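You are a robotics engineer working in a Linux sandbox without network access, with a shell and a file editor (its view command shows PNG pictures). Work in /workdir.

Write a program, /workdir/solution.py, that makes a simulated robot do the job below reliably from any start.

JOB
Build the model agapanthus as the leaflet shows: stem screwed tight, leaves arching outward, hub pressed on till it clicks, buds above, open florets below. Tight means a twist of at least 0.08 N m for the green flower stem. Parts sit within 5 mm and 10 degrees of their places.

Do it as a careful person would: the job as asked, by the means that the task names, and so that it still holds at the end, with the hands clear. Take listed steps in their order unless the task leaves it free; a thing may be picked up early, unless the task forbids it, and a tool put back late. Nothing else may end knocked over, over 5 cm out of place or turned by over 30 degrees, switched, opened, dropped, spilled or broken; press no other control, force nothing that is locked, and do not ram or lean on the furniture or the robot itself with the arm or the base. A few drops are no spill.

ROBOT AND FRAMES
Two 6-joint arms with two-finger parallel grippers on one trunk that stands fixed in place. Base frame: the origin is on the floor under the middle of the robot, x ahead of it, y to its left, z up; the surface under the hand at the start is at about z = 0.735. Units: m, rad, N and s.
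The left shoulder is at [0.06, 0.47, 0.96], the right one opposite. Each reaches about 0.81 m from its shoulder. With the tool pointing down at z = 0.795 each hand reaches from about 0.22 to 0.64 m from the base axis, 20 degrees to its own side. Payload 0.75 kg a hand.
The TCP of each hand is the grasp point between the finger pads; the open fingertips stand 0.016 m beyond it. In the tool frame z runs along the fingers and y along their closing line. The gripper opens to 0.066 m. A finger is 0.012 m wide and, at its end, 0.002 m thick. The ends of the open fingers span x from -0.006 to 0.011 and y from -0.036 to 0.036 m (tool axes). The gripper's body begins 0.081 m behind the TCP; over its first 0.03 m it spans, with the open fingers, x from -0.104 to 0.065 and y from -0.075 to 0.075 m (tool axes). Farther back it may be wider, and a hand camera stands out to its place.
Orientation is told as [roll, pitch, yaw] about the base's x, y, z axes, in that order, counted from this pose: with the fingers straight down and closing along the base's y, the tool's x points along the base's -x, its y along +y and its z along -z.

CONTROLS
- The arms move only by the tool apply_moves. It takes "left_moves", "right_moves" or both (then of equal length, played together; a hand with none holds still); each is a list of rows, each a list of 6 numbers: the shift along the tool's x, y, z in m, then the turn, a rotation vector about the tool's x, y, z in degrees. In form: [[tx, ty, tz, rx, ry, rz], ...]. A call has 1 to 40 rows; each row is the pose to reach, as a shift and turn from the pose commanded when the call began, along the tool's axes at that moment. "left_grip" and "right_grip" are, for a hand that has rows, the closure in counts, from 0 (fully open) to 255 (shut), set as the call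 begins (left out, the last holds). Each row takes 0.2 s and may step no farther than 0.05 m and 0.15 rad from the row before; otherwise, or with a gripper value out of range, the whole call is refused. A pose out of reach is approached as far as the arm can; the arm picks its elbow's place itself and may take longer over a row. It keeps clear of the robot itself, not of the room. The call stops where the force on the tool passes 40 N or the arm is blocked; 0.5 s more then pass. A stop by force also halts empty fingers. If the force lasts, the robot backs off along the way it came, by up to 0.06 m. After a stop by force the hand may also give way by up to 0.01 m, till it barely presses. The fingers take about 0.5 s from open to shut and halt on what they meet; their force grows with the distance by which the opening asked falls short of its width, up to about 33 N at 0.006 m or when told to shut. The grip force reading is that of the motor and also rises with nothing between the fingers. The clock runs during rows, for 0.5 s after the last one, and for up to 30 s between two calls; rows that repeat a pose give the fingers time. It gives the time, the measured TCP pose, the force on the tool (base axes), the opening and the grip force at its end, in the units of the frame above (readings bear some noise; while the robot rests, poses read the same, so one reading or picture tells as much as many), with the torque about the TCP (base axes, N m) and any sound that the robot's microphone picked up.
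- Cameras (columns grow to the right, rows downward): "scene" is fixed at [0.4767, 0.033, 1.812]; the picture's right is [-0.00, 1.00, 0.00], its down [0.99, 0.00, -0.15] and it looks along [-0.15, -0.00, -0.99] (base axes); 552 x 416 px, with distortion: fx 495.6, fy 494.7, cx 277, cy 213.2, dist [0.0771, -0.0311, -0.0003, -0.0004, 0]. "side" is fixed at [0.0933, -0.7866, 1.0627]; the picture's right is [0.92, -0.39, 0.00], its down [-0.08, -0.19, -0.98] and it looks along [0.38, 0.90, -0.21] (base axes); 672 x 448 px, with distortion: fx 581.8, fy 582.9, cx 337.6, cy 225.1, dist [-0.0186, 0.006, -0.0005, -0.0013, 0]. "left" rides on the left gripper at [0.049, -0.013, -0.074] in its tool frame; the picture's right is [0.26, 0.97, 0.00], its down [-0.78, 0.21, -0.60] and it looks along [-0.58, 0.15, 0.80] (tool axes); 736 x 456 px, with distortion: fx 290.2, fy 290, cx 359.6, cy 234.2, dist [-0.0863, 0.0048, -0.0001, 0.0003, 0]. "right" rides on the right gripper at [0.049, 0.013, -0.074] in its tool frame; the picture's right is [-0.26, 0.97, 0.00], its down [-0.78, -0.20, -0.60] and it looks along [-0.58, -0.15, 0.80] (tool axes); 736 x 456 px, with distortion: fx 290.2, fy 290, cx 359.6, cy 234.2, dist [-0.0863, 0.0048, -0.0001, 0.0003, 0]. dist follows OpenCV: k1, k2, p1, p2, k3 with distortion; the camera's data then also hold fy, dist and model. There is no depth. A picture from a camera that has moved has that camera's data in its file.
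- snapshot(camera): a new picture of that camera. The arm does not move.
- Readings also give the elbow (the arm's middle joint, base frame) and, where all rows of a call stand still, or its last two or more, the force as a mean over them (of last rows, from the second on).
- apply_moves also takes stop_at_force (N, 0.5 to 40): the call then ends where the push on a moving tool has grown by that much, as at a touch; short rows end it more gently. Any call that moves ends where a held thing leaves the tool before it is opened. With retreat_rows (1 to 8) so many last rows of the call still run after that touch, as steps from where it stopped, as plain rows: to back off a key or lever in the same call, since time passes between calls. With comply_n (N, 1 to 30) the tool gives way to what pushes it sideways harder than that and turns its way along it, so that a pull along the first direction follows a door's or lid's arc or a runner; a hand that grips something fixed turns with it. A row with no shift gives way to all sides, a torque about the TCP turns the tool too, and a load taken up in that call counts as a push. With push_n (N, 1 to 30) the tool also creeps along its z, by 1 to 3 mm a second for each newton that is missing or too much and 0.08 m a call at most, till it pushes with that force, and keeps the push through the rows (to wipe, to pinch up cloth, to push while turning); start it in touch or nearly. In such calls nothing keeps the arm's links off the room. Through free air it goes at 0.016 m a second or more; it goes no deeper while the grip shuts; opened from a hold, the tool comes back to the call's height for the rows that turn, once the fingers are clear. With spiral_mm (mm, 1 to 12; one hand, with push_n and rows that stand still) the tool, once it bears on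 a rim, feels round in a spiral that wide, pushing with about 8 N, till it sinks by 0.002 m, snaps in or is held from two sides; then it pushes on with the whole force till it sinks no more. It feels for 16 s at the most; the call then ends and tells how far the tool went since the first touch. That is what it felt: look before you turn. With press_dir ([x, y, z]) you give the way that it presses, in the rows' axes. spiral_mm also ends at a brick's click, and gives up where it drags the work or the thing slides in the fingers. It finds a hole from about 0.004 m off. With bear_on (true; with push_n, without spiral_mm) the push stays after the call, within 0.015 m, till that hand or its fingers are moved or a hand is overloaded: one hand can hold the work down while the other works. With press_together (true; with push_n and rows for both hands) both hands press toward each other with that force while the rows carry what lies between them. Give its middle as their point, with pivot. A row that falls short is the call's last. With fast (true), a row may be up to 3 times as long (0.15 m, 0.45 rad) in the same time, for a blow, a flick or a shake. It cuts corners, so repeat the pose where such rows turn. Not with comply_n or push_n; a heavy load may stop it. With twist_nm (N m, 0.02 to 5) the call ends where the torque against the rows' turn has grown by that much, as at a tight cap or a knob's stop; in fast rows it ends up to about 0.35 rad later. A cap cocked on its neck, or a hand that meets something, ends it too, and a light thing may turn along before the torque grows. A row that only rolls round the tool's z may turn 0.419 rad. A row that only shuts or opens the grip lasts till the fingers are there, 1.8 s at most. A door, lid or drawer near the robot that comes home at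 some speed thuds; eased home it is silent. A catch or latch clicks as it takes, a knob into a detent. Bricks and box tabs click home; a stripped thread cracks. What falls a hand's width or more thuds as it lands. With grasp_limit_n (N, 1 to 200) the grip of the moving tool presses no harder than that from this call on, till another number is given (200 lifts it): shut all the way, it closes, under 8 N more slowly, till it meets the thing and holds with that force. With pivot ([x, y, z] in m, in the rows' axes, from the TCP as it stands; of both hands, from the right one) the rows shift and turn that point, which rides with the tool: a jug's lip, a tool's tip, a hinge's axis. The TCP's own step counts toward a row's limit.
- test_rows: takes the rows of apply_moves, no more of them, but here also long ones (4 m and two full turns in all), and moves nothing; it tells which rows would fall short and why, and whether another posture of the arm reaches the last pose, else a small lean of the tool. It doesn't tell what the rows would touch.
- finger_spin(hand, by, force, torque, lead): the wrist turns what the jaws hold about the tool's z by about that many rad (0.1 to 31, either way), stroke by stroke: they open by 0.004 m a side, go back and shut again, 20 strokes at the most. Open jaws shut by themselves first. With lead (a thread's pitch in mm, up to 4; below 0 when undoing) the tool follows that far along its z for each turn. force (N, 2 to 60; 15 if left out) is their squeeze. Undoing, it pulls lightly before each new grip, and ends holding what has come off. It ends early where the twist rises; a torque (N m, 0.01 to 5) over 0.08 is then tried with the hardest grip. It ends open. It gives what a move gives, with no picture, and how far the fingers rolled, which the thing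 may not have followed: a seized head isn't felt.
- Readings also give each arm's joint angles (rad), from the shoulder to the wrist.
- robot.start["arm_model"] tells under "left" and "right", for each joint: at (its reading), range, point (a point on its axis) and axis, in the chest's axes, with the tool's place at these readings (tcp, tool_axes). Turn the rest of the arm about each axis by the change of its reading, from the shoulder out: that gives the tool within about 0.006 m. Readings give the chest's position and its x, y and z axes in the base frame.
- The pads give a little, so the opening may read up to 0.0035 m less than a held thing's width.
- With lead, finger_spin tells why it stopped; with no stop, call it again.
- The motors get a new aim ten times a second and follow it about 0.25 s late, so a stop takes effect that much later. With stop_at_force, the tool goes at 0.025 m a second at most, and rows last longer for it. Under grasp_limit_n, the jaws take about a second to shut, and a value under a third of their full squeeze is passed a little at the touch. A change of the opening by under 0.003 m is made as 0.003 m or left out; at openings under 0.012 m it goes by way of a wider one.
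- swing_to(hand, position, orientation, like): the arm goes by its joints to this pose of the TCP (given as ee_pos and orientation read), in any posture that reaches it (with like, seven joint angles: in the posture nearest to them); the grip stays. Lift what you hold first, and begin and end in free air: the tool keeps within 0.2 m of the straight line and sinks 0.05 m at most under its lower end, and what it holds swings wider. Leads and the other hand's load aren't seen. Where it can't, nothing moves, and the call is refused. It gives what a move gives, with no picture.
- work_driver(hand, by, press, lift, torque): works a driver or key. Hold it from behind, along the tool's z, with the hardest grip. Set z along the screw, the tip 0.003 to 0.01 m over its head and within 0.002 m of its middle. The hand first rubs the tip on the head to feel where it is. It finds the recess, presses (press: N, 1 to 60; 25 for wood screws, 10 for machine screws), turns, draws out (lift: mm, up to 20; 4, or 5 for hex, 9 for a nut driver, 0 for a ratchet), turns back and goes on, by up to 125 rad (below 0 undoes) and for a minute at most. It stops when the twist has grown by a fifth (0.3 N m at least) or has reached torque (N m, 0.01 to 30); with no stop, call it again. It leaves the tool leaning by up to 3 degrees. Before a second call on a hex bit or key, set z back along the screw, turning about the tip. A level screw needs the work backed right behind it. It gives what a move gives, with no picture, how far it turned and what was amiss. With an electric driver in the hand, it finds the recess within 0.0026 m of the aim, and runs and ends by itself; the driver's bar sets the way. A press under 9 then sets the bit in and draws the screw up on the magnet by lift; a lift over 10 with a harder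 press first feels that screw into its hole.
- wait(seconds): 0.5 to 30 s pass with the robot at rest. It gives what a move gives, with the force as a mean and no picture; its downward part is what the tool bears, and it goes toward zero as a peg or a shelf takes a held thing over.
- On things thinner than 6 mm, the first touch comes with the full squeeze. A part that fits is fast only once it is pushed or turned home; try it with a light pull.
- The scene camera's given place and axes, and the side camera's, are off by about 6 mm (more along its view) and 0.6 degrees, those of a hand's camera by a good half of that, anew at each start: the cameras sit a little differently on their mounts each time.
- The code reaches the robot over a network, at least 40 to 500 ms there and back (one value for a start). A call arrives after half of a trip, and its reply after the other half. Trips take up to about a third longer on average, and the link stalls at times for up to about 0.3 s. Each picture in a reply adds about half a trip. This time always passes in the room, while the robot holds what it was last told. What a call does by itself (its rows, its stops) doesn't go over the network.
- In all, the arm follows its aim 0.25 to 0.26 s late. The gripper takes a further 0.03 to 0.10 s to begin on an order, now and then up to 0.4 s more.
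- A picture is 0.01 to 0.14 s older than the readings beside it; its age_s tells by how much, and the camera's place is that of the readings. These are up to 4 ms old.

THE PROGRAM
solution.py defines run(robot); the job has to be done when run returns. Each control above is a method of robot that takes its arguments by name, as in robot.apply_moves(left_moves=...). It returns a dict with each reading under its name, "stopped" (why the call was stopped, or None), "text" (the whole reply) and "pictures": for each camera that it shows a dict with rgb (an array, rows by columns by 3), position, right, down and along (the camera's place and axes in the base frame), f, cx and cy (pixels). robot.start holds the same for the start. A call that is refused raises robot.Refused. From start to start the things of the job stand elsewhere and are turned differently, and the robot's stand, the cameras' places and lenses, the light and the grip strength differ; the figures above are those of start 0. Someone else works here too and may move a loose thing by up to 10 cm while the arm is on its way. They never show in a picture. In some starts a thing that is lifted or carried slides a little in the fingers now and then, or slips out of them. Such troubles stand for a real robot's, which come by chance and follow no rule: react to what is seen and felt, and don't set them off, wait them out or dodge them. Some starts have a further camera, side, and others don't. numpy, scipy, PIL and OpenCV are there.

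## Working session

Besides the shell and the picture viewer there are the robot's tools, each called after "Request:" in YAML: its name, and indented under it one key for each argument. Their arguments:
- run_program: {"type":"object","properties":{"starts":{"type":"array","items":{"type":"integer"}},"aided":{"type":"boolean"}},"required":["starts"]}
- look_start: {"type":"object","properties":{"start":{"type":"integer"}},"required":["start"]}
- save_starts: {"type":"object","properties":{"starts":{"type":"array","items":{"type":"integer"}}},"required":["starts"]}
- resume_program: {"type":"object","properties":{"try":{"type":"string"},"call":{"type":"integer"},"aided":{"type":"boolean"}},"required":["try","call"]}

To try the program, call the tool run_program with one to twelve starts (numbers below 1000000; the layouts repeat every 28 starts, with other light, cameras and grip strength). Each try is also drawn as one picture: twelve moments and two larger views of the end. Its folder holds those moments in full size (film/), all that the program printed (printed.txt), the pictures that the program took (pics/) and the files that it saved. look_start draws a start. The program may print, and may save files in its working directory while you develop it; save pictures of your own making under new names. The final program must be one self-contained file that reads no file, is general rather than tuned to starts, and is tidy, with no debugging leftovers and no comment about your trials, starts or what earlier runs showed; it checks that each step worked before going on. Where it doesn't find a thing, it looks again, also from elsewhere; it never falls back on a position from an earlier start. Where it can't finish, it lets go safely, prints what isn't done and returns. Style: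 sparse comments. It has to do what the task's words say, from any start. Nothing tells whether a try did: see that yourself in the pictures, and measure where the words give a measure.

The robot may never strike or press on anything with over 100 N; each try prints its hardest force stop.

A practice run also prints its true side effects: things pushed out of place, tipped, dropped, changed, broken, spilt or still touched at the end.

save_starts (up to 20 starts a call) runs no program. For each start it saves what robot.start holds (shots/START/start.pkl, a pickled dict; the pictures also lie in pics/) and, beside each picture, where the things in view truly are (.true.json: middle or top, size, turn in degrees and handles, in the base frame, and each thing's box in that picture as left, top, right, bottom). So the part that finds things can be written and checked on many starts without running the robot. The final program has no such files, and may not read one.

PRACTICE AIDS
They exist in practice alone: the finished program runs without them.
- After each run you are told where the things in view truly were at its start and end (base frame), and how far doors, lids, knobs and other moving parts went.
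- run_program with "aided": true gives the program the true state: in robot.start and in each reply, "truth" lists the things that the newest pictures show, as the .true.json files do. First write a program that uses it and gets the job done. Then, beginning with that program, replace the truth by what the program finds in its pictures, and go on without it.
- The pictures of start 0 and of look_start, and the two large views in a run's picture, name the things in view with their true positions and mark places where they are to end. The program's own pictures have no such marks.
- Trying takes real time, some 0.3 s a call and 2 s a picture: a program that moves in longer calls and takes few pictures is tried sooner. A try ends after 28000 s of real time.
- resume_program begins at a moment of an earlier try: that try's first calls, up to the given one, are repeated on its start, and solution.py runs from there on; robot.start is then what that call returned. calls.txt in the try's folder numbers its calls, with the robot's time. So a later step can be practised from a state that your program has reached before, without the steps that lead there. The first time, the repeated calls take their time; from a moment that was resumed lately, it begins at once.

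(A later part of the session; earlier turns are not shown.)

Request:
run_program:
  starts: [0,2,5,7,8,9,12,14]
  aided: true

```text
start 0: the program crashed; ended at 254 s after 123 calls; force stops 0; side effects: model stem is still touched; picture: runs/032_start0/film.png
truly, at the start (base frame, m): stone plinth middle [0.5, 0.041, 0.761], turned -113.0 degrees; strap leaf middle [0.375, -0.302, 0.786], turned -90.0 degrees; strap leaf middle [0.425, -0.302, 0.786], turned -90.0 degrees; strap leaf middle [0.475, -0.302, 0.786], turned -90.0 degrees; strap leaf middle [0.525, -0.302, 0.786], turned -90.0 degrees; purple bud middle [0.388, 0.398, 0.778], turned -88.0 degrees; purple bud middle [0.389, 0.333, 0.778], turned -88.0 degrees; purple bud middle [0.391, 0.268, 0.778], turned -88.0 degrees; purple bud middle [0.393, 0.203, 0.778], turned -88.0 degrees; purple bud middle [0.458, 0.4, 0.778], turned -88.0 degrees; purple bud middle [0.459, 0.335, 0.778], turned -88.0 degrees; open blue floret middle [0.321, 0.105, 0.745], turned 54.0 degrees; open blue floret middle [0.264, 0.162, 0.739], turned 114.0 degrees; open blue floret middle [0.414, 0.444, 0.745], turned 82.0 degrees; open blue floret middle [0.569, 0.178, 0.745], turned -66.0 degrees; open blue floret middle [0.573, 0.242, 0.745], turned 173.0 degrees
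truly, at the end (base frame, m): stone plinth middle [0.352, -0.032, 0.761], turned -110.0 degrees; strap leaf middle [0.375, -0.302, 0.786], turned -90.0 degrees; strap leaf middle [0.425, -0.302, 0.786], turned -90.0 degrees; strap leaf middle [0.475, -0.302, 0.786], turned -90.0 degrees; strap leaf middle [0.525, -0.302, 0.786], turned -90.0 degrees; purple bud middle [0.388, 0.398, 0.778], turned -88.0 degrees; purple bud middle [0.389, 0.333, 0.778], turned -88.0 degrees; purple bud middle [0.391, 0.268, 0.778], turned -88.0 degrees; purple bud middle [0.393, 0.203, 0.778], turned -88.0 degrees; purple bud middle [0.458, 0.4, 0.778], turned -88.0 degrees; purple bud middle [0.459, 0.335, 0.778], turned -88.0 degrees; open blue floret middle [0.453, 0.271, 0.77], turned 71.0 degrees; open blue floret middle [0.264, 0.162, 0.739], turned 114.0 degrees; open blue floret middle [0.414, 0.444, 0.745], turned 82.0 degrees; open blue floret middle [0.569, 0.178, 0.745], turned -66.0 degrees; open blue floret middle [0.573, 0.242, 0.745], turned 173.0 degrees
Traceback (most recent call last):
  File "solution.py", line 2648, in run
    try: run_(robot)
         ~~~~^^^^^^^
  File "solution.py", line 2652, in run_
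    if not RESUME: return _run(Spy(robot))
                          ~~~~^^^^^^^^^^^^
  File "solution.py", line 2513, in run
    builder.build()
    ~~~~~~~~~~~~~^^
  File "solution.py", line 2490, in build
    self.persist(self.install, seat)
    ~~~~~~~~~~~~^^^^^^^^^^^^^^^^^^^^
  File "solution.py", line 2472, in persist
    return step(*arguments)
  File "solution.py", line 2581, in f
    r = old(*a, **k)
  File "solution.py", line 2425, in install
    seat.fill(self.fetch(seat))
              ~~~~~~~~~~^^^^^^
  File "solution.py", line 2401, in fetch
    self.handler.bring(thing, seat, step)
    ~~~~~~~~~~~~~~~~~~^^^^^^^^^^^^^^^^^^^
  File "solution.py", line 2186, in bring
    return self.insert(seat, step)
           ~~~~~~~~~~~^^^^^^^^^^^^
  File "solution.py", line 2581, in f
    r = old(*a, **k)
  File "solution.py", line 2166, in insert
    if not any(enter() for _ in range(4)):
           ~~~^^^^^^^^^^^^^^^^^^^^^^^^^^^
  File "solution.py", line 2166, in <genexpr>
    if not any(enter() for _ in range(4)):
               ~~~~~^^
  File "solution.py", line 2144, in enter
    aside, height, _ = self.sight(arm, seat, afresh=gap > 0.002)
                       ~~~~~~~~~~^^^^^^^^^^^^^^^^^^^^^^^^^^^^^^^
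  File "solution.py", line 2582, in f
    if after: after(r, *a, **k)
              ~~~~~^^^^^^^^^^^^
TypeError: traced.<locals>.<lambda>() got an unexpected keyword argument 'afresh'

start 2: the program crashed; ended at 423 s after 173 calls; force stops 0; side effects: model stem is still touched; picture: runs/032_start2/film.png
truly, at the start (base frame, m): stone plinth middle [0.399, 0.139, 0.761], turned -73.0 degrees; strap leaf middle [0.325, -0.152, 0.786], turned -90.0 degrees; strap leaf middle [0.375, -0.152, 0.786], turned -90.0 degrees; strap leaf middle [0.425, -0.152, 0.786], turned -90.0 degrees; strap leaf middle [0.475, -0.152, 0.786], turned -90.0 degrees; purple bud middle [0.33, 0.548, 0.778], turned -90.0 degrees; purple bud middle [0.33, 0.483, 0.778], turned -90.0 degrees; purple bud middle [0.33, 0.418, 0.778], turned -90.0 degrees; purple bud middle [0.33, 0.353, 0.778], turned -90.0 degrees; purple bud middle [0.4, 0.548, 0.778], turned -90.0 degrees; purple bud middle [0.4, 0.483, 0.778], turned -90.0 degrees; open blue floret middle [0.257, 0.234, 0.745], turned 12.0 degrees; open blue floret middle [0.517, -0.005, 0.745], turned -170.0 degrees; open blue floret middle [0.652, 0.454, 0.745], turned -58.0 degrees; open blue floret middle [0.326, 0.615, 0.745], turned -61.0 degrees; open blue floret middle [0.424, 0.298, 0.745], turned 59.0 degrees
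truly, at the end (base frame, m): stone plinth middle [0.31, 0.138, 0.761], turned -67.0 degrees; strap leaf middle [0.325, -0.152, 0.786], turned -90.0 degrees; strap leaf middle [0.375, -0.152, 0.786], turned -90.0 degrees; strap leaf middle [0.425, -0.152, 0.786], turned -90.0 degrees; strap leaf middle [0.475, -0.152, 0.786], turned -90.0 degrees; purple bud middle [0.33, 0.547, 0.778], turned -90.0 degrees; purple bud middle [0.33, 0.482, 0.778], turned -90.0 degrees; purple bud middle [0.33, 0.417, 0.778], turned -90.0 degrees; purple bud middle [0.33, 0.352, 0.778], turned -90.0 degrees; purple bud middle [0.4, 0.547, 0.778], turned -90.0 degrees; purple bud middle [0.4, 0.482, 0.778], turned -90.0 degrees; open blue floret middle [0.499, 0.237, 0.745], turned 20.0 degrees; open blue floret middle [0.441, 0.432, 0.77], turned 100.0 degrees; open blue floret middle [0.652, 0.454, 0.745], turned -58.0 degrees; open blue floret middle [0.326, 0.615, 0.745], turned -61.0 degrees; open blue floret middle [0.424, 0.298, 0.745], turned 59.0 degrees
Traceback (most recent call last):
  File "solution.py", line 2648, in run
    try: run_(robot)
         ~~~~^^^^^^^
  File "solution.py", line 2652, in run_
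    if not RESUME: return _run(Spy(robot))
                          ~~~~^^^^^^^^^^^^
  File "solution.py", line 2513, in run
    builder.build()
    ~~~~~~~~~~~~~^^
  File "solution.py", line 2490, in build
    self.persist(self.install, seat)
    ~~~~~~~~~~~~^^^^^^^^^^^^^^^^^^^^
  File "solution.py", line 2472, in persist
    return step(*arguments)
  File "solution.py", line 2581, in f
    r = old(*a, **k)
  File "solution.py", line 2425, in install
    seat.fill(self.fetch(seat))
              ~~~~~~~~~~^^^^^^
  File "solution.py", line 2401, in fetch
    self.handler.bring(thing, seat, step)
    ~~~~~~~~~~~~~~~~~~^^^^^^^^^^^^^^^^^^^
  File "solution.py", line 2186, in bring
    return self.insert(seat, step)
           ~~~~~~~~~~~^^^^^^^^^^^^
  File "solution.py", line 2581, in f
    r = old(*a, **k)
  File "solution.py", line 2166, in insert
    if not any(enter() for _ in range(4)):
           ~~~^^^^^^^^^^^^^^^^^^^^^^^^^^^
  File "solution.py", line 2166, in <genexpr>
    if not any(enter() for _ in range(4)):
               ~~~~~^^
  File "solution.py", line 2144, in enter
    aside, height, _ = self.sight(arm, seat, afresh=gap > 0.002)
                       ~~~~~~~~~~^^^^^^^^^^^^^^^^^^^^^^^^^^^^^^^
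  File "solution.py", line 2582, in f
    if after: after(r, *a, **k)
              ~~~~~^^^^^^^^^^^^
TypeError: traced.<locals>.<lambda>() got an unexpected keyword argument 'afresh'

start 5: the program crashed; ended at 215 s after 91 calls; force stops 0; side effects: model stem is still touched; picture: runs/032_start5/film.png
truly, at the start (base frame, m): stone plinth middle [0.454, -0.05, 0.761], turned -56.0 degrees; strap leaf middle [0.375, -0.352, 0.786], turned -90.0 degrees; strap leaf middle [0.425, -0.352, 0.786], turned -90.0 degrees; strap leaf middle [0.475, -0.352, 0.786], turned -90.0 degrees; strap leaf middle [0.525, -0.352, 0.786], turned -90.0 degrees; purple bud middle [0.38, 0.348, 0.778], turned -90.0 degrees; purple bud middle [0.38, 0.283, 0.778], turned -90.0 degrees; purple bud middle [0.38, 0.218, 0.778], turned -90.0 degrees; purple bud middle [0.38, 0.153, 0.778], turned -90.0 degrees; purple bud middle [0.45, 0.348, 0.778], turned -90.0 degrees; purple bud middle [0.45, 0.283, 0.778], turned -90.0 degrees; open blue floret middle [0.311, 0.088, 0.745], turned 19.0 degrees; open blue floret middle [0.637, 0.286, 0.745], turned 6.0 degrees; open blue floret middle [0.339, 0.352, 0.745], turned -154.0 degrees; open blue floret middle [0.66, 0.333, 0.745], turned 140.0 degrees; open blue floret middle [0.303, 0.22, 0.745], turned 9.0 degrees
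truly, at the end (base frame, m): stone plinth middle [0.377, -0.056, 0.761], turned -61.0 degrees; strap leaf middle [0.375, -0.352, 0.786], turned -90.0 degrees; strap leaf middle [0.425, -0.352, 0.786], turned -90.0 degrees; strap leaf middle [0.475, -0.352, 0.786], turned -90.0 degrees; strap leaf middle [0.525, -0.352, 0.786], turned -90.0 degrees; purple bud middle [0.38, 0.348, 0.778], turned -90.0 degrees; purple bud middle [0.38, 0.283, 0.778], turned -90.0 degrees; purple bud middle [0.38, 0.218, 0.778], turned -90.0 degrees; purple bud middle [0.38, 0.153, 0.778], turned -90.0 degrees; purple bud middle [0.45, 0.348, 0.778], turned -90.0 degrees; purple bud middle [0.45, 0.283, 0.778], turned -90.0 degrees; open blue floret middle [0.311, 0.088, 0.745], turned 19.0 degrees; open blue floret middle [0.637, 0.286, 0.745], turned 6.0 degrees; open blue floret middle [0.339, 0.352, 0.745], turned -154.0 degrees; open blue floret middle [0.66, 0.333, 0.745], turned 140.0 degrees; open blue floret middle [0.303, 0.22, 0.745], turned 9.0 degrees
Traceback (most recent call last):
  File "solution.py", line 2648, in run
    try: run_(robot)
         ~~~~^^^^^^^
  File "solution.py", line 2652, in run_
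    if not RESUME: return _run(Spy(robot))
                          ~~~~^^^^^^^^^^^^
  File "solution.py", line 2513, in run
    builder.build()
    ~~~~~~~~~~~~~^^
  File "solution.py", line 2490, in build
    self.persist(self.install, seat)
    ~~~~~~~~~~~~^^^^^^^^^^^^^^^^^^^^
  File "solution.py", line 2472, in persist
    return step(*arguments)
  File "solution.py", line 2581, in f
    r = old(*a, **k)
  File "solution.py", line 2425, in install
    seat.fill(self.fetch(seat))
              ~~~~~~~~~~^^^^^^
  File "solution.py", line 2401, in fetch
    self.handler.bring(thing, seat, step)
    ~~~~~~~~~~~~~~~~~~^^^^^^^^^^^^^^^^^^^
  File "solution.py", line 2186, in bring
    return self.insert(seat, step)
           ~~~~~~~~~~~^^^^^^^^^^^^
  File "solution.py", line 2581, in f
    r = old(*a, **k)
  File "solution.py", line 2166, in insert
    if not any(enter() for _ in range(4)):
           ~~~^^^^^^^^^^^^^^^^^^^^^^^^^^^
  File "solution.py", line 2166, in <genexpr>
    if not any(enter() for _ in range(4)):
               ~~~~~^^
  File "solution.py", line 2144, in enter
    aside, height, _ = self.sight(arm, seat, afresh=gap > 0.002)
                       ~~~~~~~~~~^^^^^^^^^^^^^^^^^^^^^^^^^^^^^^^
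  File "solution.py", line 2582, in f
    if after: after(r, *a, **k)
              ~~~~~^^^^^^^^^^^^
TypeError: traced.<locals>.<lambda>() got an unexpected keyword argument 'afresh'

start 7: the program crashed; ended at 313 s after 151 calls; force stops 0; side effects: model stem is still touched; picture: runs/032_start7/film.png
truly, at the start (base frame, m): stone plinth middle [0.496, -0.018, 0.761], turned -86.0 degrees; strap leaf middle [0.377, -0.335, 0.786], turned -96.0 degrees; strap leaf middle [0.426, -0.34, 0.786], turned -96.0 degrees; strap leaf middle [0.476, -0.345, 0.786], turned -96.0 degrees; strap leaf middle [0.526, -0.35, 0.786], turned -96.0 degrees; purple bud middle [0.38, 0.348, 0.778], turned -90.0 degrees; purple bud middle [0.38, 0.283, 0.778], turned -90.0 degrees; purple bud middle [0.38, 0.218, 0.778], turned -90.0 degrees; purple bud middle [0.38, 0.153, 0.778], turned -90.0 degrees; purple bud middle [0.45, 0.348, 0.778], turned -90.0 degrees; purple bud middle [0.45, 0.283, 0.778], turned -90.0 degrees; open blue floret middle [0.659, 0.356, 0.745], turned -31.0 degrees; open blue floret middle [0.512, 0.418, 0.745], turned 70.0 degrees; open blue floret middle [0.497, 0.113, 0.76], turned 5.0 degrees; open blue floret middle [0.336, 0.311, 0.745], turned -29.0 degrees; open blue floret middle [0.373, 0.025, 0.745], turned -141.0 degrees
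truly, at the end (base frame, m): stone plinth middle [0.35, -0.056, 0.761], turned -83.0 degrees; strap leaf middle [0.377, -0.335, 0.786], turned -96.0 degrees; strap leaf middle [0.426, -0.34, 0.786], turned -96.0 degrees; strap leaf middle [0.476, -0.345, 0.786], turned -96.0 degrees; strap leaf middle [0.526, -0.35, 0.786], turned -96.0 degrees; purple bud middle [0.38, 0.348, 0.778], turned -90.0 degrees; purple bud middle [0.38, 0.283, 0.778], turned -90.0 degrees; purple bud middle [0.38, 0.218, 0.778], turned -90.0 degrees; purple bud middle [0.38, 0.153, 0.778], turned -90.0 degrees; purple bud middle [0.45, 0.348, 0.778], turned -90.0 degrees; purple bud middle [0.45, 0.283, 0.778], turned -90.0 degrees; open blue floret middle [0.659, 0.356, 0.745], turned -31.0 degrees; open blue floret middle [0.512, 0.418, 0.745], turned 70.0 degrees; open blue floret middle [0.497, 0.113, 0.76], turned 5.0 degrees; open blue floret middle [0.336, 0.311, 0.745], turned -29.0 degrees; open blue floret middle [0.474, 0.213, 0.77], turned -101.0 degrees
Traceback (most recent call last):
  File "solution.py", line 2648, in run
    try: run_(robot)
         ~~~~^^^^^^^
  File "solution.py", line 2652, in run_
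    if not RESUME: return _run(Spy(robot))
                          ~~~~^^^^^^^^^^^^
  File "solution.py", line 2513, in run
    builder.build()
    ~~~~~~~~~~~~~^^
  File "solution.py", line 2490, in build
    self.persist(self.install, seat)
    ~~~~~~~~~~~~^^^^^^^^^^^^^^^^^^^^
  File "solution.py", line 2472, in persist
    return step(*arguments)
  File "solution.py", line 2581, in f
    r = old(*a, **k)
  File "solution.py", line 2425, in install
    seat.fill(self.fetch(seat))
              ~~~~~~~~~~^^^^^^
  File "solution.py", line 2401, in fetch
    self.handler.bring(thing, seat, step)
    ~~~~~~~~~~~~~~~~~~^^^^^^^^^^^^^^^^^^^
  File "solution.py", line 2186, in bring
    return self.insert(seat, step)
           ~~~~~~~~~~~^^^^^^^^^^^^
  File "solution.py", line 2581, in f
    r = old(*a, **k)
  File "solution.py", line 2166, in insert
    if not any(enter() for _ in range(4)):
           ~~~^^^^^^^^^^^^^^^^^^^^^^^^^^^
  File "solution.py", line 2166, in <genexpr>
    if not any(enter() for _ in range(4)):
               ~~~~~^^
  File "solution.py", line 2144, in enter
    aside, height, _ = self.sight(arm, seat, afresh=gap > 0.002)
                       ~~~~~~~~~~^^^^^^^^^^^^^^^^^^^^^^^^^^^^^^^
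  File "solution.py", line 2582, in f
    if after: after(r, *a, **k)
              ~~~~~^^^^^^^^^^^^
TypeError: traced.<locals>.<lambda>() got an unexpected keyword argument 'afresh'

start 8: the program crashed; ended at 388 s after 148 calls; force stops 0; side effects: model stem is still touched; picture: runs/032_start8/film.png
truly, at the start (base frame, m): stone plinth middle [0.482, -0.021, 0.761], turned -76.0 degrees; strap leaf middle [0.375, -0.352, 0.786], turned -90.0 degrees; strap leaf middle [0.425, -0.352, 0.786], turned -90.0 degrees; strap leaf middle [0.475, -0.352, 0.786], turned -90.0 degrees; strap leaf middle [0.525, -0.352, 0.786], turned -90.0 degrees; purple bud middle [0.38, 0.348, 0.778], turned -90.0 degrees; purple bud middle [0.38, 0.283, 0.778], turned -90.0 degrees; purple bud middle [0.38, 0.218, 0.778], turned -90.0 degrees; purple bud middle [0.38, 0.153, 0.778], turned -90.0 degrees; purple bud middle [0.45, 0.348, 0.778], turned -90.0 degrees; purple bud middle [0.45, 0.283, 0.778], turned -90.0 degrees; open blue floret middle [0.385, 0.049, 0.745], turned -68.0 degrees; open blue floret middle [0.669, 0.271, 0.745], turned -143.0 degrees; open blue floret middle [0.353, 0.427, 0.745], turned 108.0 degrees; open blue floret middle [0.328, 0.28, 0.745], turned -135.0 degrees; open blue floret middle [0.55, 0.46, 0.737], turned 7.0 degrees
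truly, at the end (base frame, m): stone plinth middle [0.379, -0.093, 0.761], turned -79.0 degrees; strap leaf middle [0.375, -0.352, 0.786], turned -90.0 degrees; strap leaf middle [0.425, -0.352, 0.786], turned -90.0 degrees; strap leaf middle [0.475, -0.352, 0.786], turned -90.0 degrees; strap leaf middle [0.525, -0.352, 0.786], turned -90.0 degrees; purple bud middle [0.38, 0.348, 0.778], turned -90.0 degrees; purple bud middle [0.38, 0.283, 0.778], turned -90.0 degrees; purple bud middle [0.38, 0.218, 0.778], turned -90.0 degrees; purple bud middle [0.38, 0.153, 0.778], turned -90.0 degrees; purple bud middle [0.45, 0.348, 0.778], turned -90.0 degrees; purple bud middle [0.45, 0.283, 0.778], turned -90.0 degrees; open blue floret middle [0.385, 0.049, 0.745], turned -68.0 degrees; open blue floret middle [0.669, 0.271, 0.745], turned -143.0 degrees; open blue floret middle [0.353, 0.427, 0.745], turned 108.0 degrees; open blue floret middle [0.328, 0.28, 0.745], turned -135.0 degrees; open blue floret middle [0.55, 0.46, 0.737], turned 7.0 degrees
Traceback (most recent call last):
  File "solution.py", line 2648, in run
    try: run_(robot)
         ~~~~^^^^^^^
  File "solution.py", line 2652, in run_
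    if not RESUME: return _run(Spy(robot))
                          ~~~~^^^^^^^^^^^^
  File "solution.py", line 2513, in run
    builder.build()
    ~~~~~~~~~~~~~^^
  File "solution.py", line 2490, in build
    self.persist(self.install, seat)
    ~~~~~~~~~~~~^^^^^^^^^^^^^^^^^^^^
  File "solution.py", line 2472, in persist
    return step(*arguments)
  File "solution.py", line 2581, in f
    r = old(*a, **k)
  File "solution.py", line 2425, in install
    seat.fill(self.fetch(seat))
              ~~~~~~~~~~^^^^^^
  File "solution.py", line 2401, in fetch
    self.handler.bring(thing, seat, step)
    ~~~~~~~~~~~~~~~~~~^^^^^^^^^^^^^^^^^^^
  File "solution.py", line 2186, in bring
    return self.insert(seat, step)
           ~~~~~~~~~~~^^^^^^^^^^^^
  File "solution.py", line 2581, in f
    r = old(*a, **k)
  File "solution.py", line 2166, in insert
    if not any(enter() for _ in range(4)):
           ~~~^^^^^^^^^^^^^^^^^^^^^^^^^^^
  File "solution.py", line 2166, in <genexpr>
    if not any(enter() for _ in range(4)):
               ~~~~~^^
  File "solution.py", line 2144, in enter
    aside, height, _ = self.sight(arm, seat, afresh=gap > 0.002)
                       ~~~~~~~~~~^^^^^^^^^^^^^^^^^^^^^^^^^^^^^^^
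  File "solution.py", line 2582, in f
    if after: after(r, *a, **k)
              ~~~~~^^^^^^^^^^^^
TypeError: traced.<locals>.<lambda>() got an unexpected keyword argument 'afresh'

start 9: the program crashed; ended at 305 s after 126 calls; force stops 0; side effects: model stem is still touched; picture: runs/032_start9/film.png
truly, at the start (base frame, m): stone plinth middle [0.48, -0.003, 0.761], turned -77.0 degrees; strap leaf middle [0.375, -0.302, 0.786], turned -90.0 degrees; strap leaf middle [0.425, -0.302, 0.786], turned -90.0 degrees; strap leaf middle [0.475, -0.302, 0.786], turned -90.0 degrees; strap leaf middle [0.525, -0.302, 0.786], turned -90.0 degrees; purple bud middle [0.38, 0.398, 0.778], turned -90.0 degrees; purple bud middle [0.38, 0.333, 0.778], turned -90.0 degrees; purple bud middle [0.38, 0.268, 0.778], turned -90.0 degrees; purple bud middle [0.38, 0.203, 0.778], turned -90.0 degrees; purple bud middle [0.45, 0.398, 0.778], turned -90.0 degrees; purple bud middle [0.45, 0.333, 0.778], turned -90.0 degrees; open blue floret middle [0.58, 0.434, 0.745], turned 111.0 degrees; open blue floret middle [0.369, 0.073, 0.745], turned -62.0 degrees; open blue floret middle [0.273, 0.455, 0.741], turned 93.0 degrees; open blue floret middle [0.698, 0.33, 0.745], turned -36.0 degrees; open blue floret middle [0.326, 0.334, 0.745], turned -26.0 degrees
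truly, at the end (base frame, m): stone plinth middle [0.371, -0.074, 0.761], turned -80.0 degrees; strap leaf middle [0.375, -0.302, 0.786], turned -90.0 degrees; strap leaf middle [0.425, -0.302, 0.786], turned -90.0 degrees; strap leaf middle [0.475, -0.302, 0.786], turned -90.0 degrees; strap leaf middle [0.525, -0.302, 0.786], turned -90.0 degrees; purple bud middle [0.38, 0.397, 0.778], turned -90.0 degrees; purple bud middle [0.38, 0.332, 0.778], turned -90.0 degrees; purple bud middle [0.38, 0.267, 0.778], turned -90.0 degrees; purple bud middle [0.38, 0.202, 0.778], turned -90.0 degrees; purple bud middle [0.45, 0.397, 0.778], turned -90.0 degrees; purple bud middle [0.45, 0.332, 0.778], turned -90.0 degrees; open blue floret middle [0.58, 0.434, 0.745], turned 111.0 degrees; open blue floret middle [0.369, 0.073, 0.745], turned -62.0 degrees; open blue floret middle [0.273, 0.455, 0.741], turned 93.0 degrees; open blue floret middle [0.698, 0.33, 0.745], turned -36.0 degrees; open blue floret middle [0.326, 0.334, 0.745], turned -26.0 degrees
Traceback (most recent call last):
  File "solution.py", line 2648, in run
    try: run_(robot)
         ~~~~^^^^^^^
  File "solution.py", line 2652, in run_
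    if not RESUME: return _run(Spy(robot))
                          ~~~~^^^^^^^^^^^^
  File "solution.py", line 2513, in run
    builder.build()
    ~~~~~~~~~~~~~^^
  File "solution.py", line 2490, in build
    self.persist(self.install, seat)
    ~~~~~~~~~~~~^^^^^^^^^^^^^^^^^^^^
  File "solution.py", line 2472, in persist
    return step(*arguments)
  File "solution.py", line 2581, in f
    r = old(*a, **k)
  File "solution.py", line 2425, in install
    seat.fill(self.fetch(seat))
              ~~~~~~~~~~^^^^^^
  File "solution.py", line 2401, in fetch
    self.handler.bring(thing, seat, step)
    ~~~~~~~~~~~~~~~~~~^^^^^^^^^^^^^^^^^^^
  File "solution.py", line 2186, in bring
    return self.insert(seat, step)
           ~~~~~~~~~~~^^^^^^^^^^^^
  File "solution.py", line 2581, in f
    r = old(*a, **k)
  File "solution.py", line 2166, in insert
    if not any(enter() for _ in range(4)):
           ~~~^^^^^^^^^^^^^^^^^^^^^^^^^^^
  File "solution.py", line 2166, in <genexpr>
    if not any(enter() for _ in range(4)):
               ~~~~~^^
  File "solution.py", line 2144, in enter
    aside, height, _ = self.sight(arm, seat, afresh=gap > 0.002)
                       ~~~~~~~~~~^^^^^^^^^^^^^^^^^^^^^^^^^^^^^^^
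  File "solution.py", line 2582, in f
    if after: after(r, *a, **k)
              ~~~~~^^^^^^^^^^^^
TypeError: traced.<locals>.<lambda>() got an unexpected keyword argument 'afresh'

start 12: the program crashed; ended at 699 s after 275 calls; force stops 1, the hardest at 48 N; side effects: model stem is still touched; picture: runs/032_start12/film.png
truly, at the start (base frame, m): stone plinth middle [0.453, 0.122, 0.761], turned -90.0 degrees; strap leaf middle [0.375, -0.202, 0.786], turned -90.0 degrees; strap leaf middle [0.425, -0.202, 0.786], turned -90.0 degrees; strap leaf middle [0.475, -0.202, 0.786], turned -90.0 degrees; strap leaf middle [0.525, -0.202, 0.786], turned -90.0 degrees; purple bud middle [0.38, 0.498, 0.778], turned -90.0 degrees; purple bud middle [0.38, 0.433, 0.778], turned -90.0 degrees; purple bud middle [0.38, 0.368, 0.778], turned -90.0 degrees; purple bud middle [0.38, 0.303, 0.778], turned -90.0 degrees; purple bud middle [0.45, 0.498, 0.778], turned -90.0 degrees; purple bud middle [0.45, 0.432, 0.778], turned -90.0 degrees; open blue floret middle [0.363, 0.611, 0.736], turned -17.0 degrees; open blue floret middle [0.506, -0.012, 0.745], turned -95.0 degrees; open blue floret middle [0.393, 0.256, 0.745], turned 59.0 degrees; open blue floret middle [0.264, 0.363, 0.739], turned 95.0 degrees; open blue floret middle [0.555, 0.219, 0.745], turned -85.0 degrees
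truly, at the end (base frame, m): stone plinth middle [0.354, 0.089, 0.761], turned -88.0 degrees; strap leaf middle [0.375, -0.202, 0.786], turned -90.0 degrees; strap leaf middle [0.425, -0.202, 0.786], turned -90.0 degrees; strap leaf middle [0.475, -0.202, 0.786], turned -90.0 degrees; strap leaf middle [0.525, -0.202, 0.786], turned -90.0 degrees; purple bud middle [0.38, 0.498, 0.778], turned -90.0 degrees; purple bud middle [0.38, 0.433, 0.778], turned -90.0 degrees; purple bud middle [0.38, 0.368, 0.778], turned -90.0 degrees; purple bud middle [0.38, 0.303, 0.778], turned -90.0 degrees; purple bud middle [0.45, 0.498, 0.778], turned -90.0 degrees; purple bud middle [0.45, 0.432, 0.778], turned -90.0 degrees; open blue floret middle [0.363, 0.611, 0.736], turned -17.0 degrees; open blue floret middle [0.506, -0.012, 0.745], turned -95.0 degrees; open blue floret middle [0.393, 0.256, 0.745], turned 59.0 degrees; open blue floret middle [0.264, 0.363, 0.739], turned 95.0 degrees; open blue floret middle [0.555, 0.219, 0.745], turned -85.0 degrees
Traceback (most recent call last):
  File "solution.py", line 2648, in run
    try: run_(robot)
         ~~~~^^^^^^^
  File "solution.py", line 2652, in run_
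    if not RESUME: return _run(Spy(robot))
                          ~~~~^^^^^^^^^^^^
  File "solution.py", line 2513, in run
    builder.build()
    ~~~~~~~~~~~~~^^
  File "solution.py", line 2490, in build
    self.persist(self.install, seat)
    ~~~~~~~~~~~~^^^^^^^^^^^^^^^^^^^^
  File "solution.py", line 2472, in persist
    return step(*arguments)
  File "solution.py", line 2581, in f
    r = old(*a, **k)
  File "solution.py", line 2425, in install
    seat.fill(self.fetch(seat))
              ~~~~~~~~~~^^^^^^
  File "solution.py", line 2401, in fetch
    self.handler.bring(thing, seat, step)
    ~~~~~~~~~~~~~~~~~~^^^^^^^^^^^^^^^^^^^
  File "solution.py", line 2186, in bring
    return self.insert(seat, step)
           ~~~~~~~~~~~^^^^^^^^^^^^
  File "solution.py", line 2581, in f
    r = old(*a, **k)
  File "solution.py", line 2166, in insert
    if not any(enter() for _ in range(4)):
           ~~~^^^^^^^^^^^^^^^^^^^^^^^^^^^
  File "solution.py", line 2166, in <genexpr>
    if not any(enter() for _ in range(4)):
               ~~~~~^^
  File "solution.py", line 2144, in enter
    aside, height, _ = self.sight(arm, seat, afresh=gap > 0.002)
                       ~~~~~~~~~~^^^^^^^^^^^^^^^^^^^^^^^^^^^^^^^
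  File "solution.py", line 2582, in f
    if after: after(r, *a, **k)
              ~~~~~^^^^^^^^^^^^
TypeError: traced.<locals>.<lambda>() got an unexpected keyword argument 'afresh'

start 14: the program crashed; ended at 251 s after 120 calls; force stops 0; side effects: model stem is still touched; picture: runs/032_start14/film.png
truly, at the start (base frame, m): stone plinth middle [0.465, 0.096, 0.761], turned -84.0 degrees; strap leaf middle [0.373, -0.197, 0.786], turned -92.0 degrees; strap leaf middle [0.423, -0.199, 0.786], turned -92.0 degrees; strap leaf middle [0.473, -0.201, 0.786], turned -92.0 degrees; strap leaf middle [0.523, -0.203, 0.786], turned -92.0 degrees; purple bud middle [0.38, 0.498, 0.778], turned -90.0 degrees; purple bud middle [0.38, 0.433, 0.778], turned -90.0 degrees; purple bud middle [0.38, 0.368, 0.778], turned -90.0 degrees; purple bud middle [0.38, 0.303, 0.778], turned -90.0 degrees; purple bud middle [0.45, 0.498, 0.778], turned -90.0 degrees; purple bud middle [0.45, 0.433, 0.778], turned -90.0 degrees; open blue floret middle [0.323, 0.135, 0.745], turned 158.0 degrees; open blue floret middle [0.329, 0.416, 0.745], turned -39.0 degrees; open blue floret middle [0.712, 0.435, 0.745], turned -87.0 degrees; open blue floret middle [0.583, 0.465, 0.745], turned 180.0 degrees; open blue floret middle [0.556, 0.361, 0.745], turned 177.0 degrees
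truly, at the end (base frame, m): stone plinth middle [0.377, 0.133, 0.761], turned -86.0 degrees; strap leaf middle [0.373, -0.197, 0.786], turned -92.0 degrees; strap leaf middle [0.423, -0.199, 0.786], turned -92.0 degrees; strap leaf middle [0.473, -0.201, 0.786], turned -92.0 degrees; strap leaf middle [0.522, -0.203, 0.786], turned -92.0 degrees; purple bud middle [0.38, 0.498, 0.778], turned -90.0 degrees; purple bud middle [0.38, 0.433, 0.778], turned -90.0 degrees; purple bud middle [0.38, 0.368, 0.778], turned -90.0 degrees; purple bud middle [0.38, 0.303, 0.778], turned -90.0 degrees; purple bud middle [0.45, 0.498, 0.778], turned -90.0 degrees; purple bud middle [0.45, 0.433, 0.778], turned -90.0 degrees; open blue floret middle [0.45, 0.361, 0.77], turned -115.0 degrees; open blue floret middle [0.329, 0.416, 0.745], turned -39.0 degrees; open blue floret middle [0.712, 0.435, 0.745], turned -87.0 degrees; open blue floret middle [0.583, 0.465, 0.745], turned 180.0 degrees; open blue floret middle [0.556, 0.361, 0.745], turned 177.0 degrees
Traceback (most recent call last):
  File "solution.py", line 2648, in run
    try: run_(robot)
         ~~~~^^^^^^^
  File "solution.py", line 2652, in run_
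    if not RESUME: return _run(Spy(robot))
                          ~~~~^^^^^^^^^^^^
  File "solution.py", line 2513, in run
    builder.build()
    ~~~~~~~~~~~~~^^
  File "solution.py", line 2490, in build
    self.persist(self.install, seat)
    ~~~~~~~~~~~~^^^^^^^^^^^^^^^^^^^^
  File "solution.py", line 2472, in persist
    return step(*arguments)
  File "solution.py", line 2581, in f
    r = old(*a, **k)
  File "solution.py", line 2425, in install
    seat.fill(self.fetch(seat))
              ~~~~~~~~~~^^^^^^
  File "solution.py", line 2401, in fetch
    self.handler.bring(thing, seat, step)
    ~~~~~~~~~~~~~~~~~~^^^^^^^^^^^^^^^^^^^
  File "solution.py", line 2186, in bring
    return self.insert(seat, step)
           ~~~~~~~~~~~^^^^^^^^^^^^
  File "solution.py", line 2581, in f
    r = old(*a, **k)
  File "solution.py", line 2166, in insert
    if not any(enter() for _ in range(4)):
           ~~~^^^^^^^^^^^^^^^^^^^^^^^^^^^
  File "solution.py", line 2166, in <genexpr>
    if not any(enter() for _ in range(4)):
               ~~~~~^^
  File "solution.py", line 2144, in enter
    aside, height, _ = self.sight(arm, seat, afresh=gap > 0.002)
                       ~~~~~~~~~~^^^^^^^^^^^^^^^^^^^^^^^^^^^^^^^
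  File "solution.py", line 2582, in f
    if after: after(r, *a, **k)
              ~~~~~^^^^^^^^^^^^
TypeError: traced.<locals>.<lambda>() got an unexpected keyword argument 'afresh'
```

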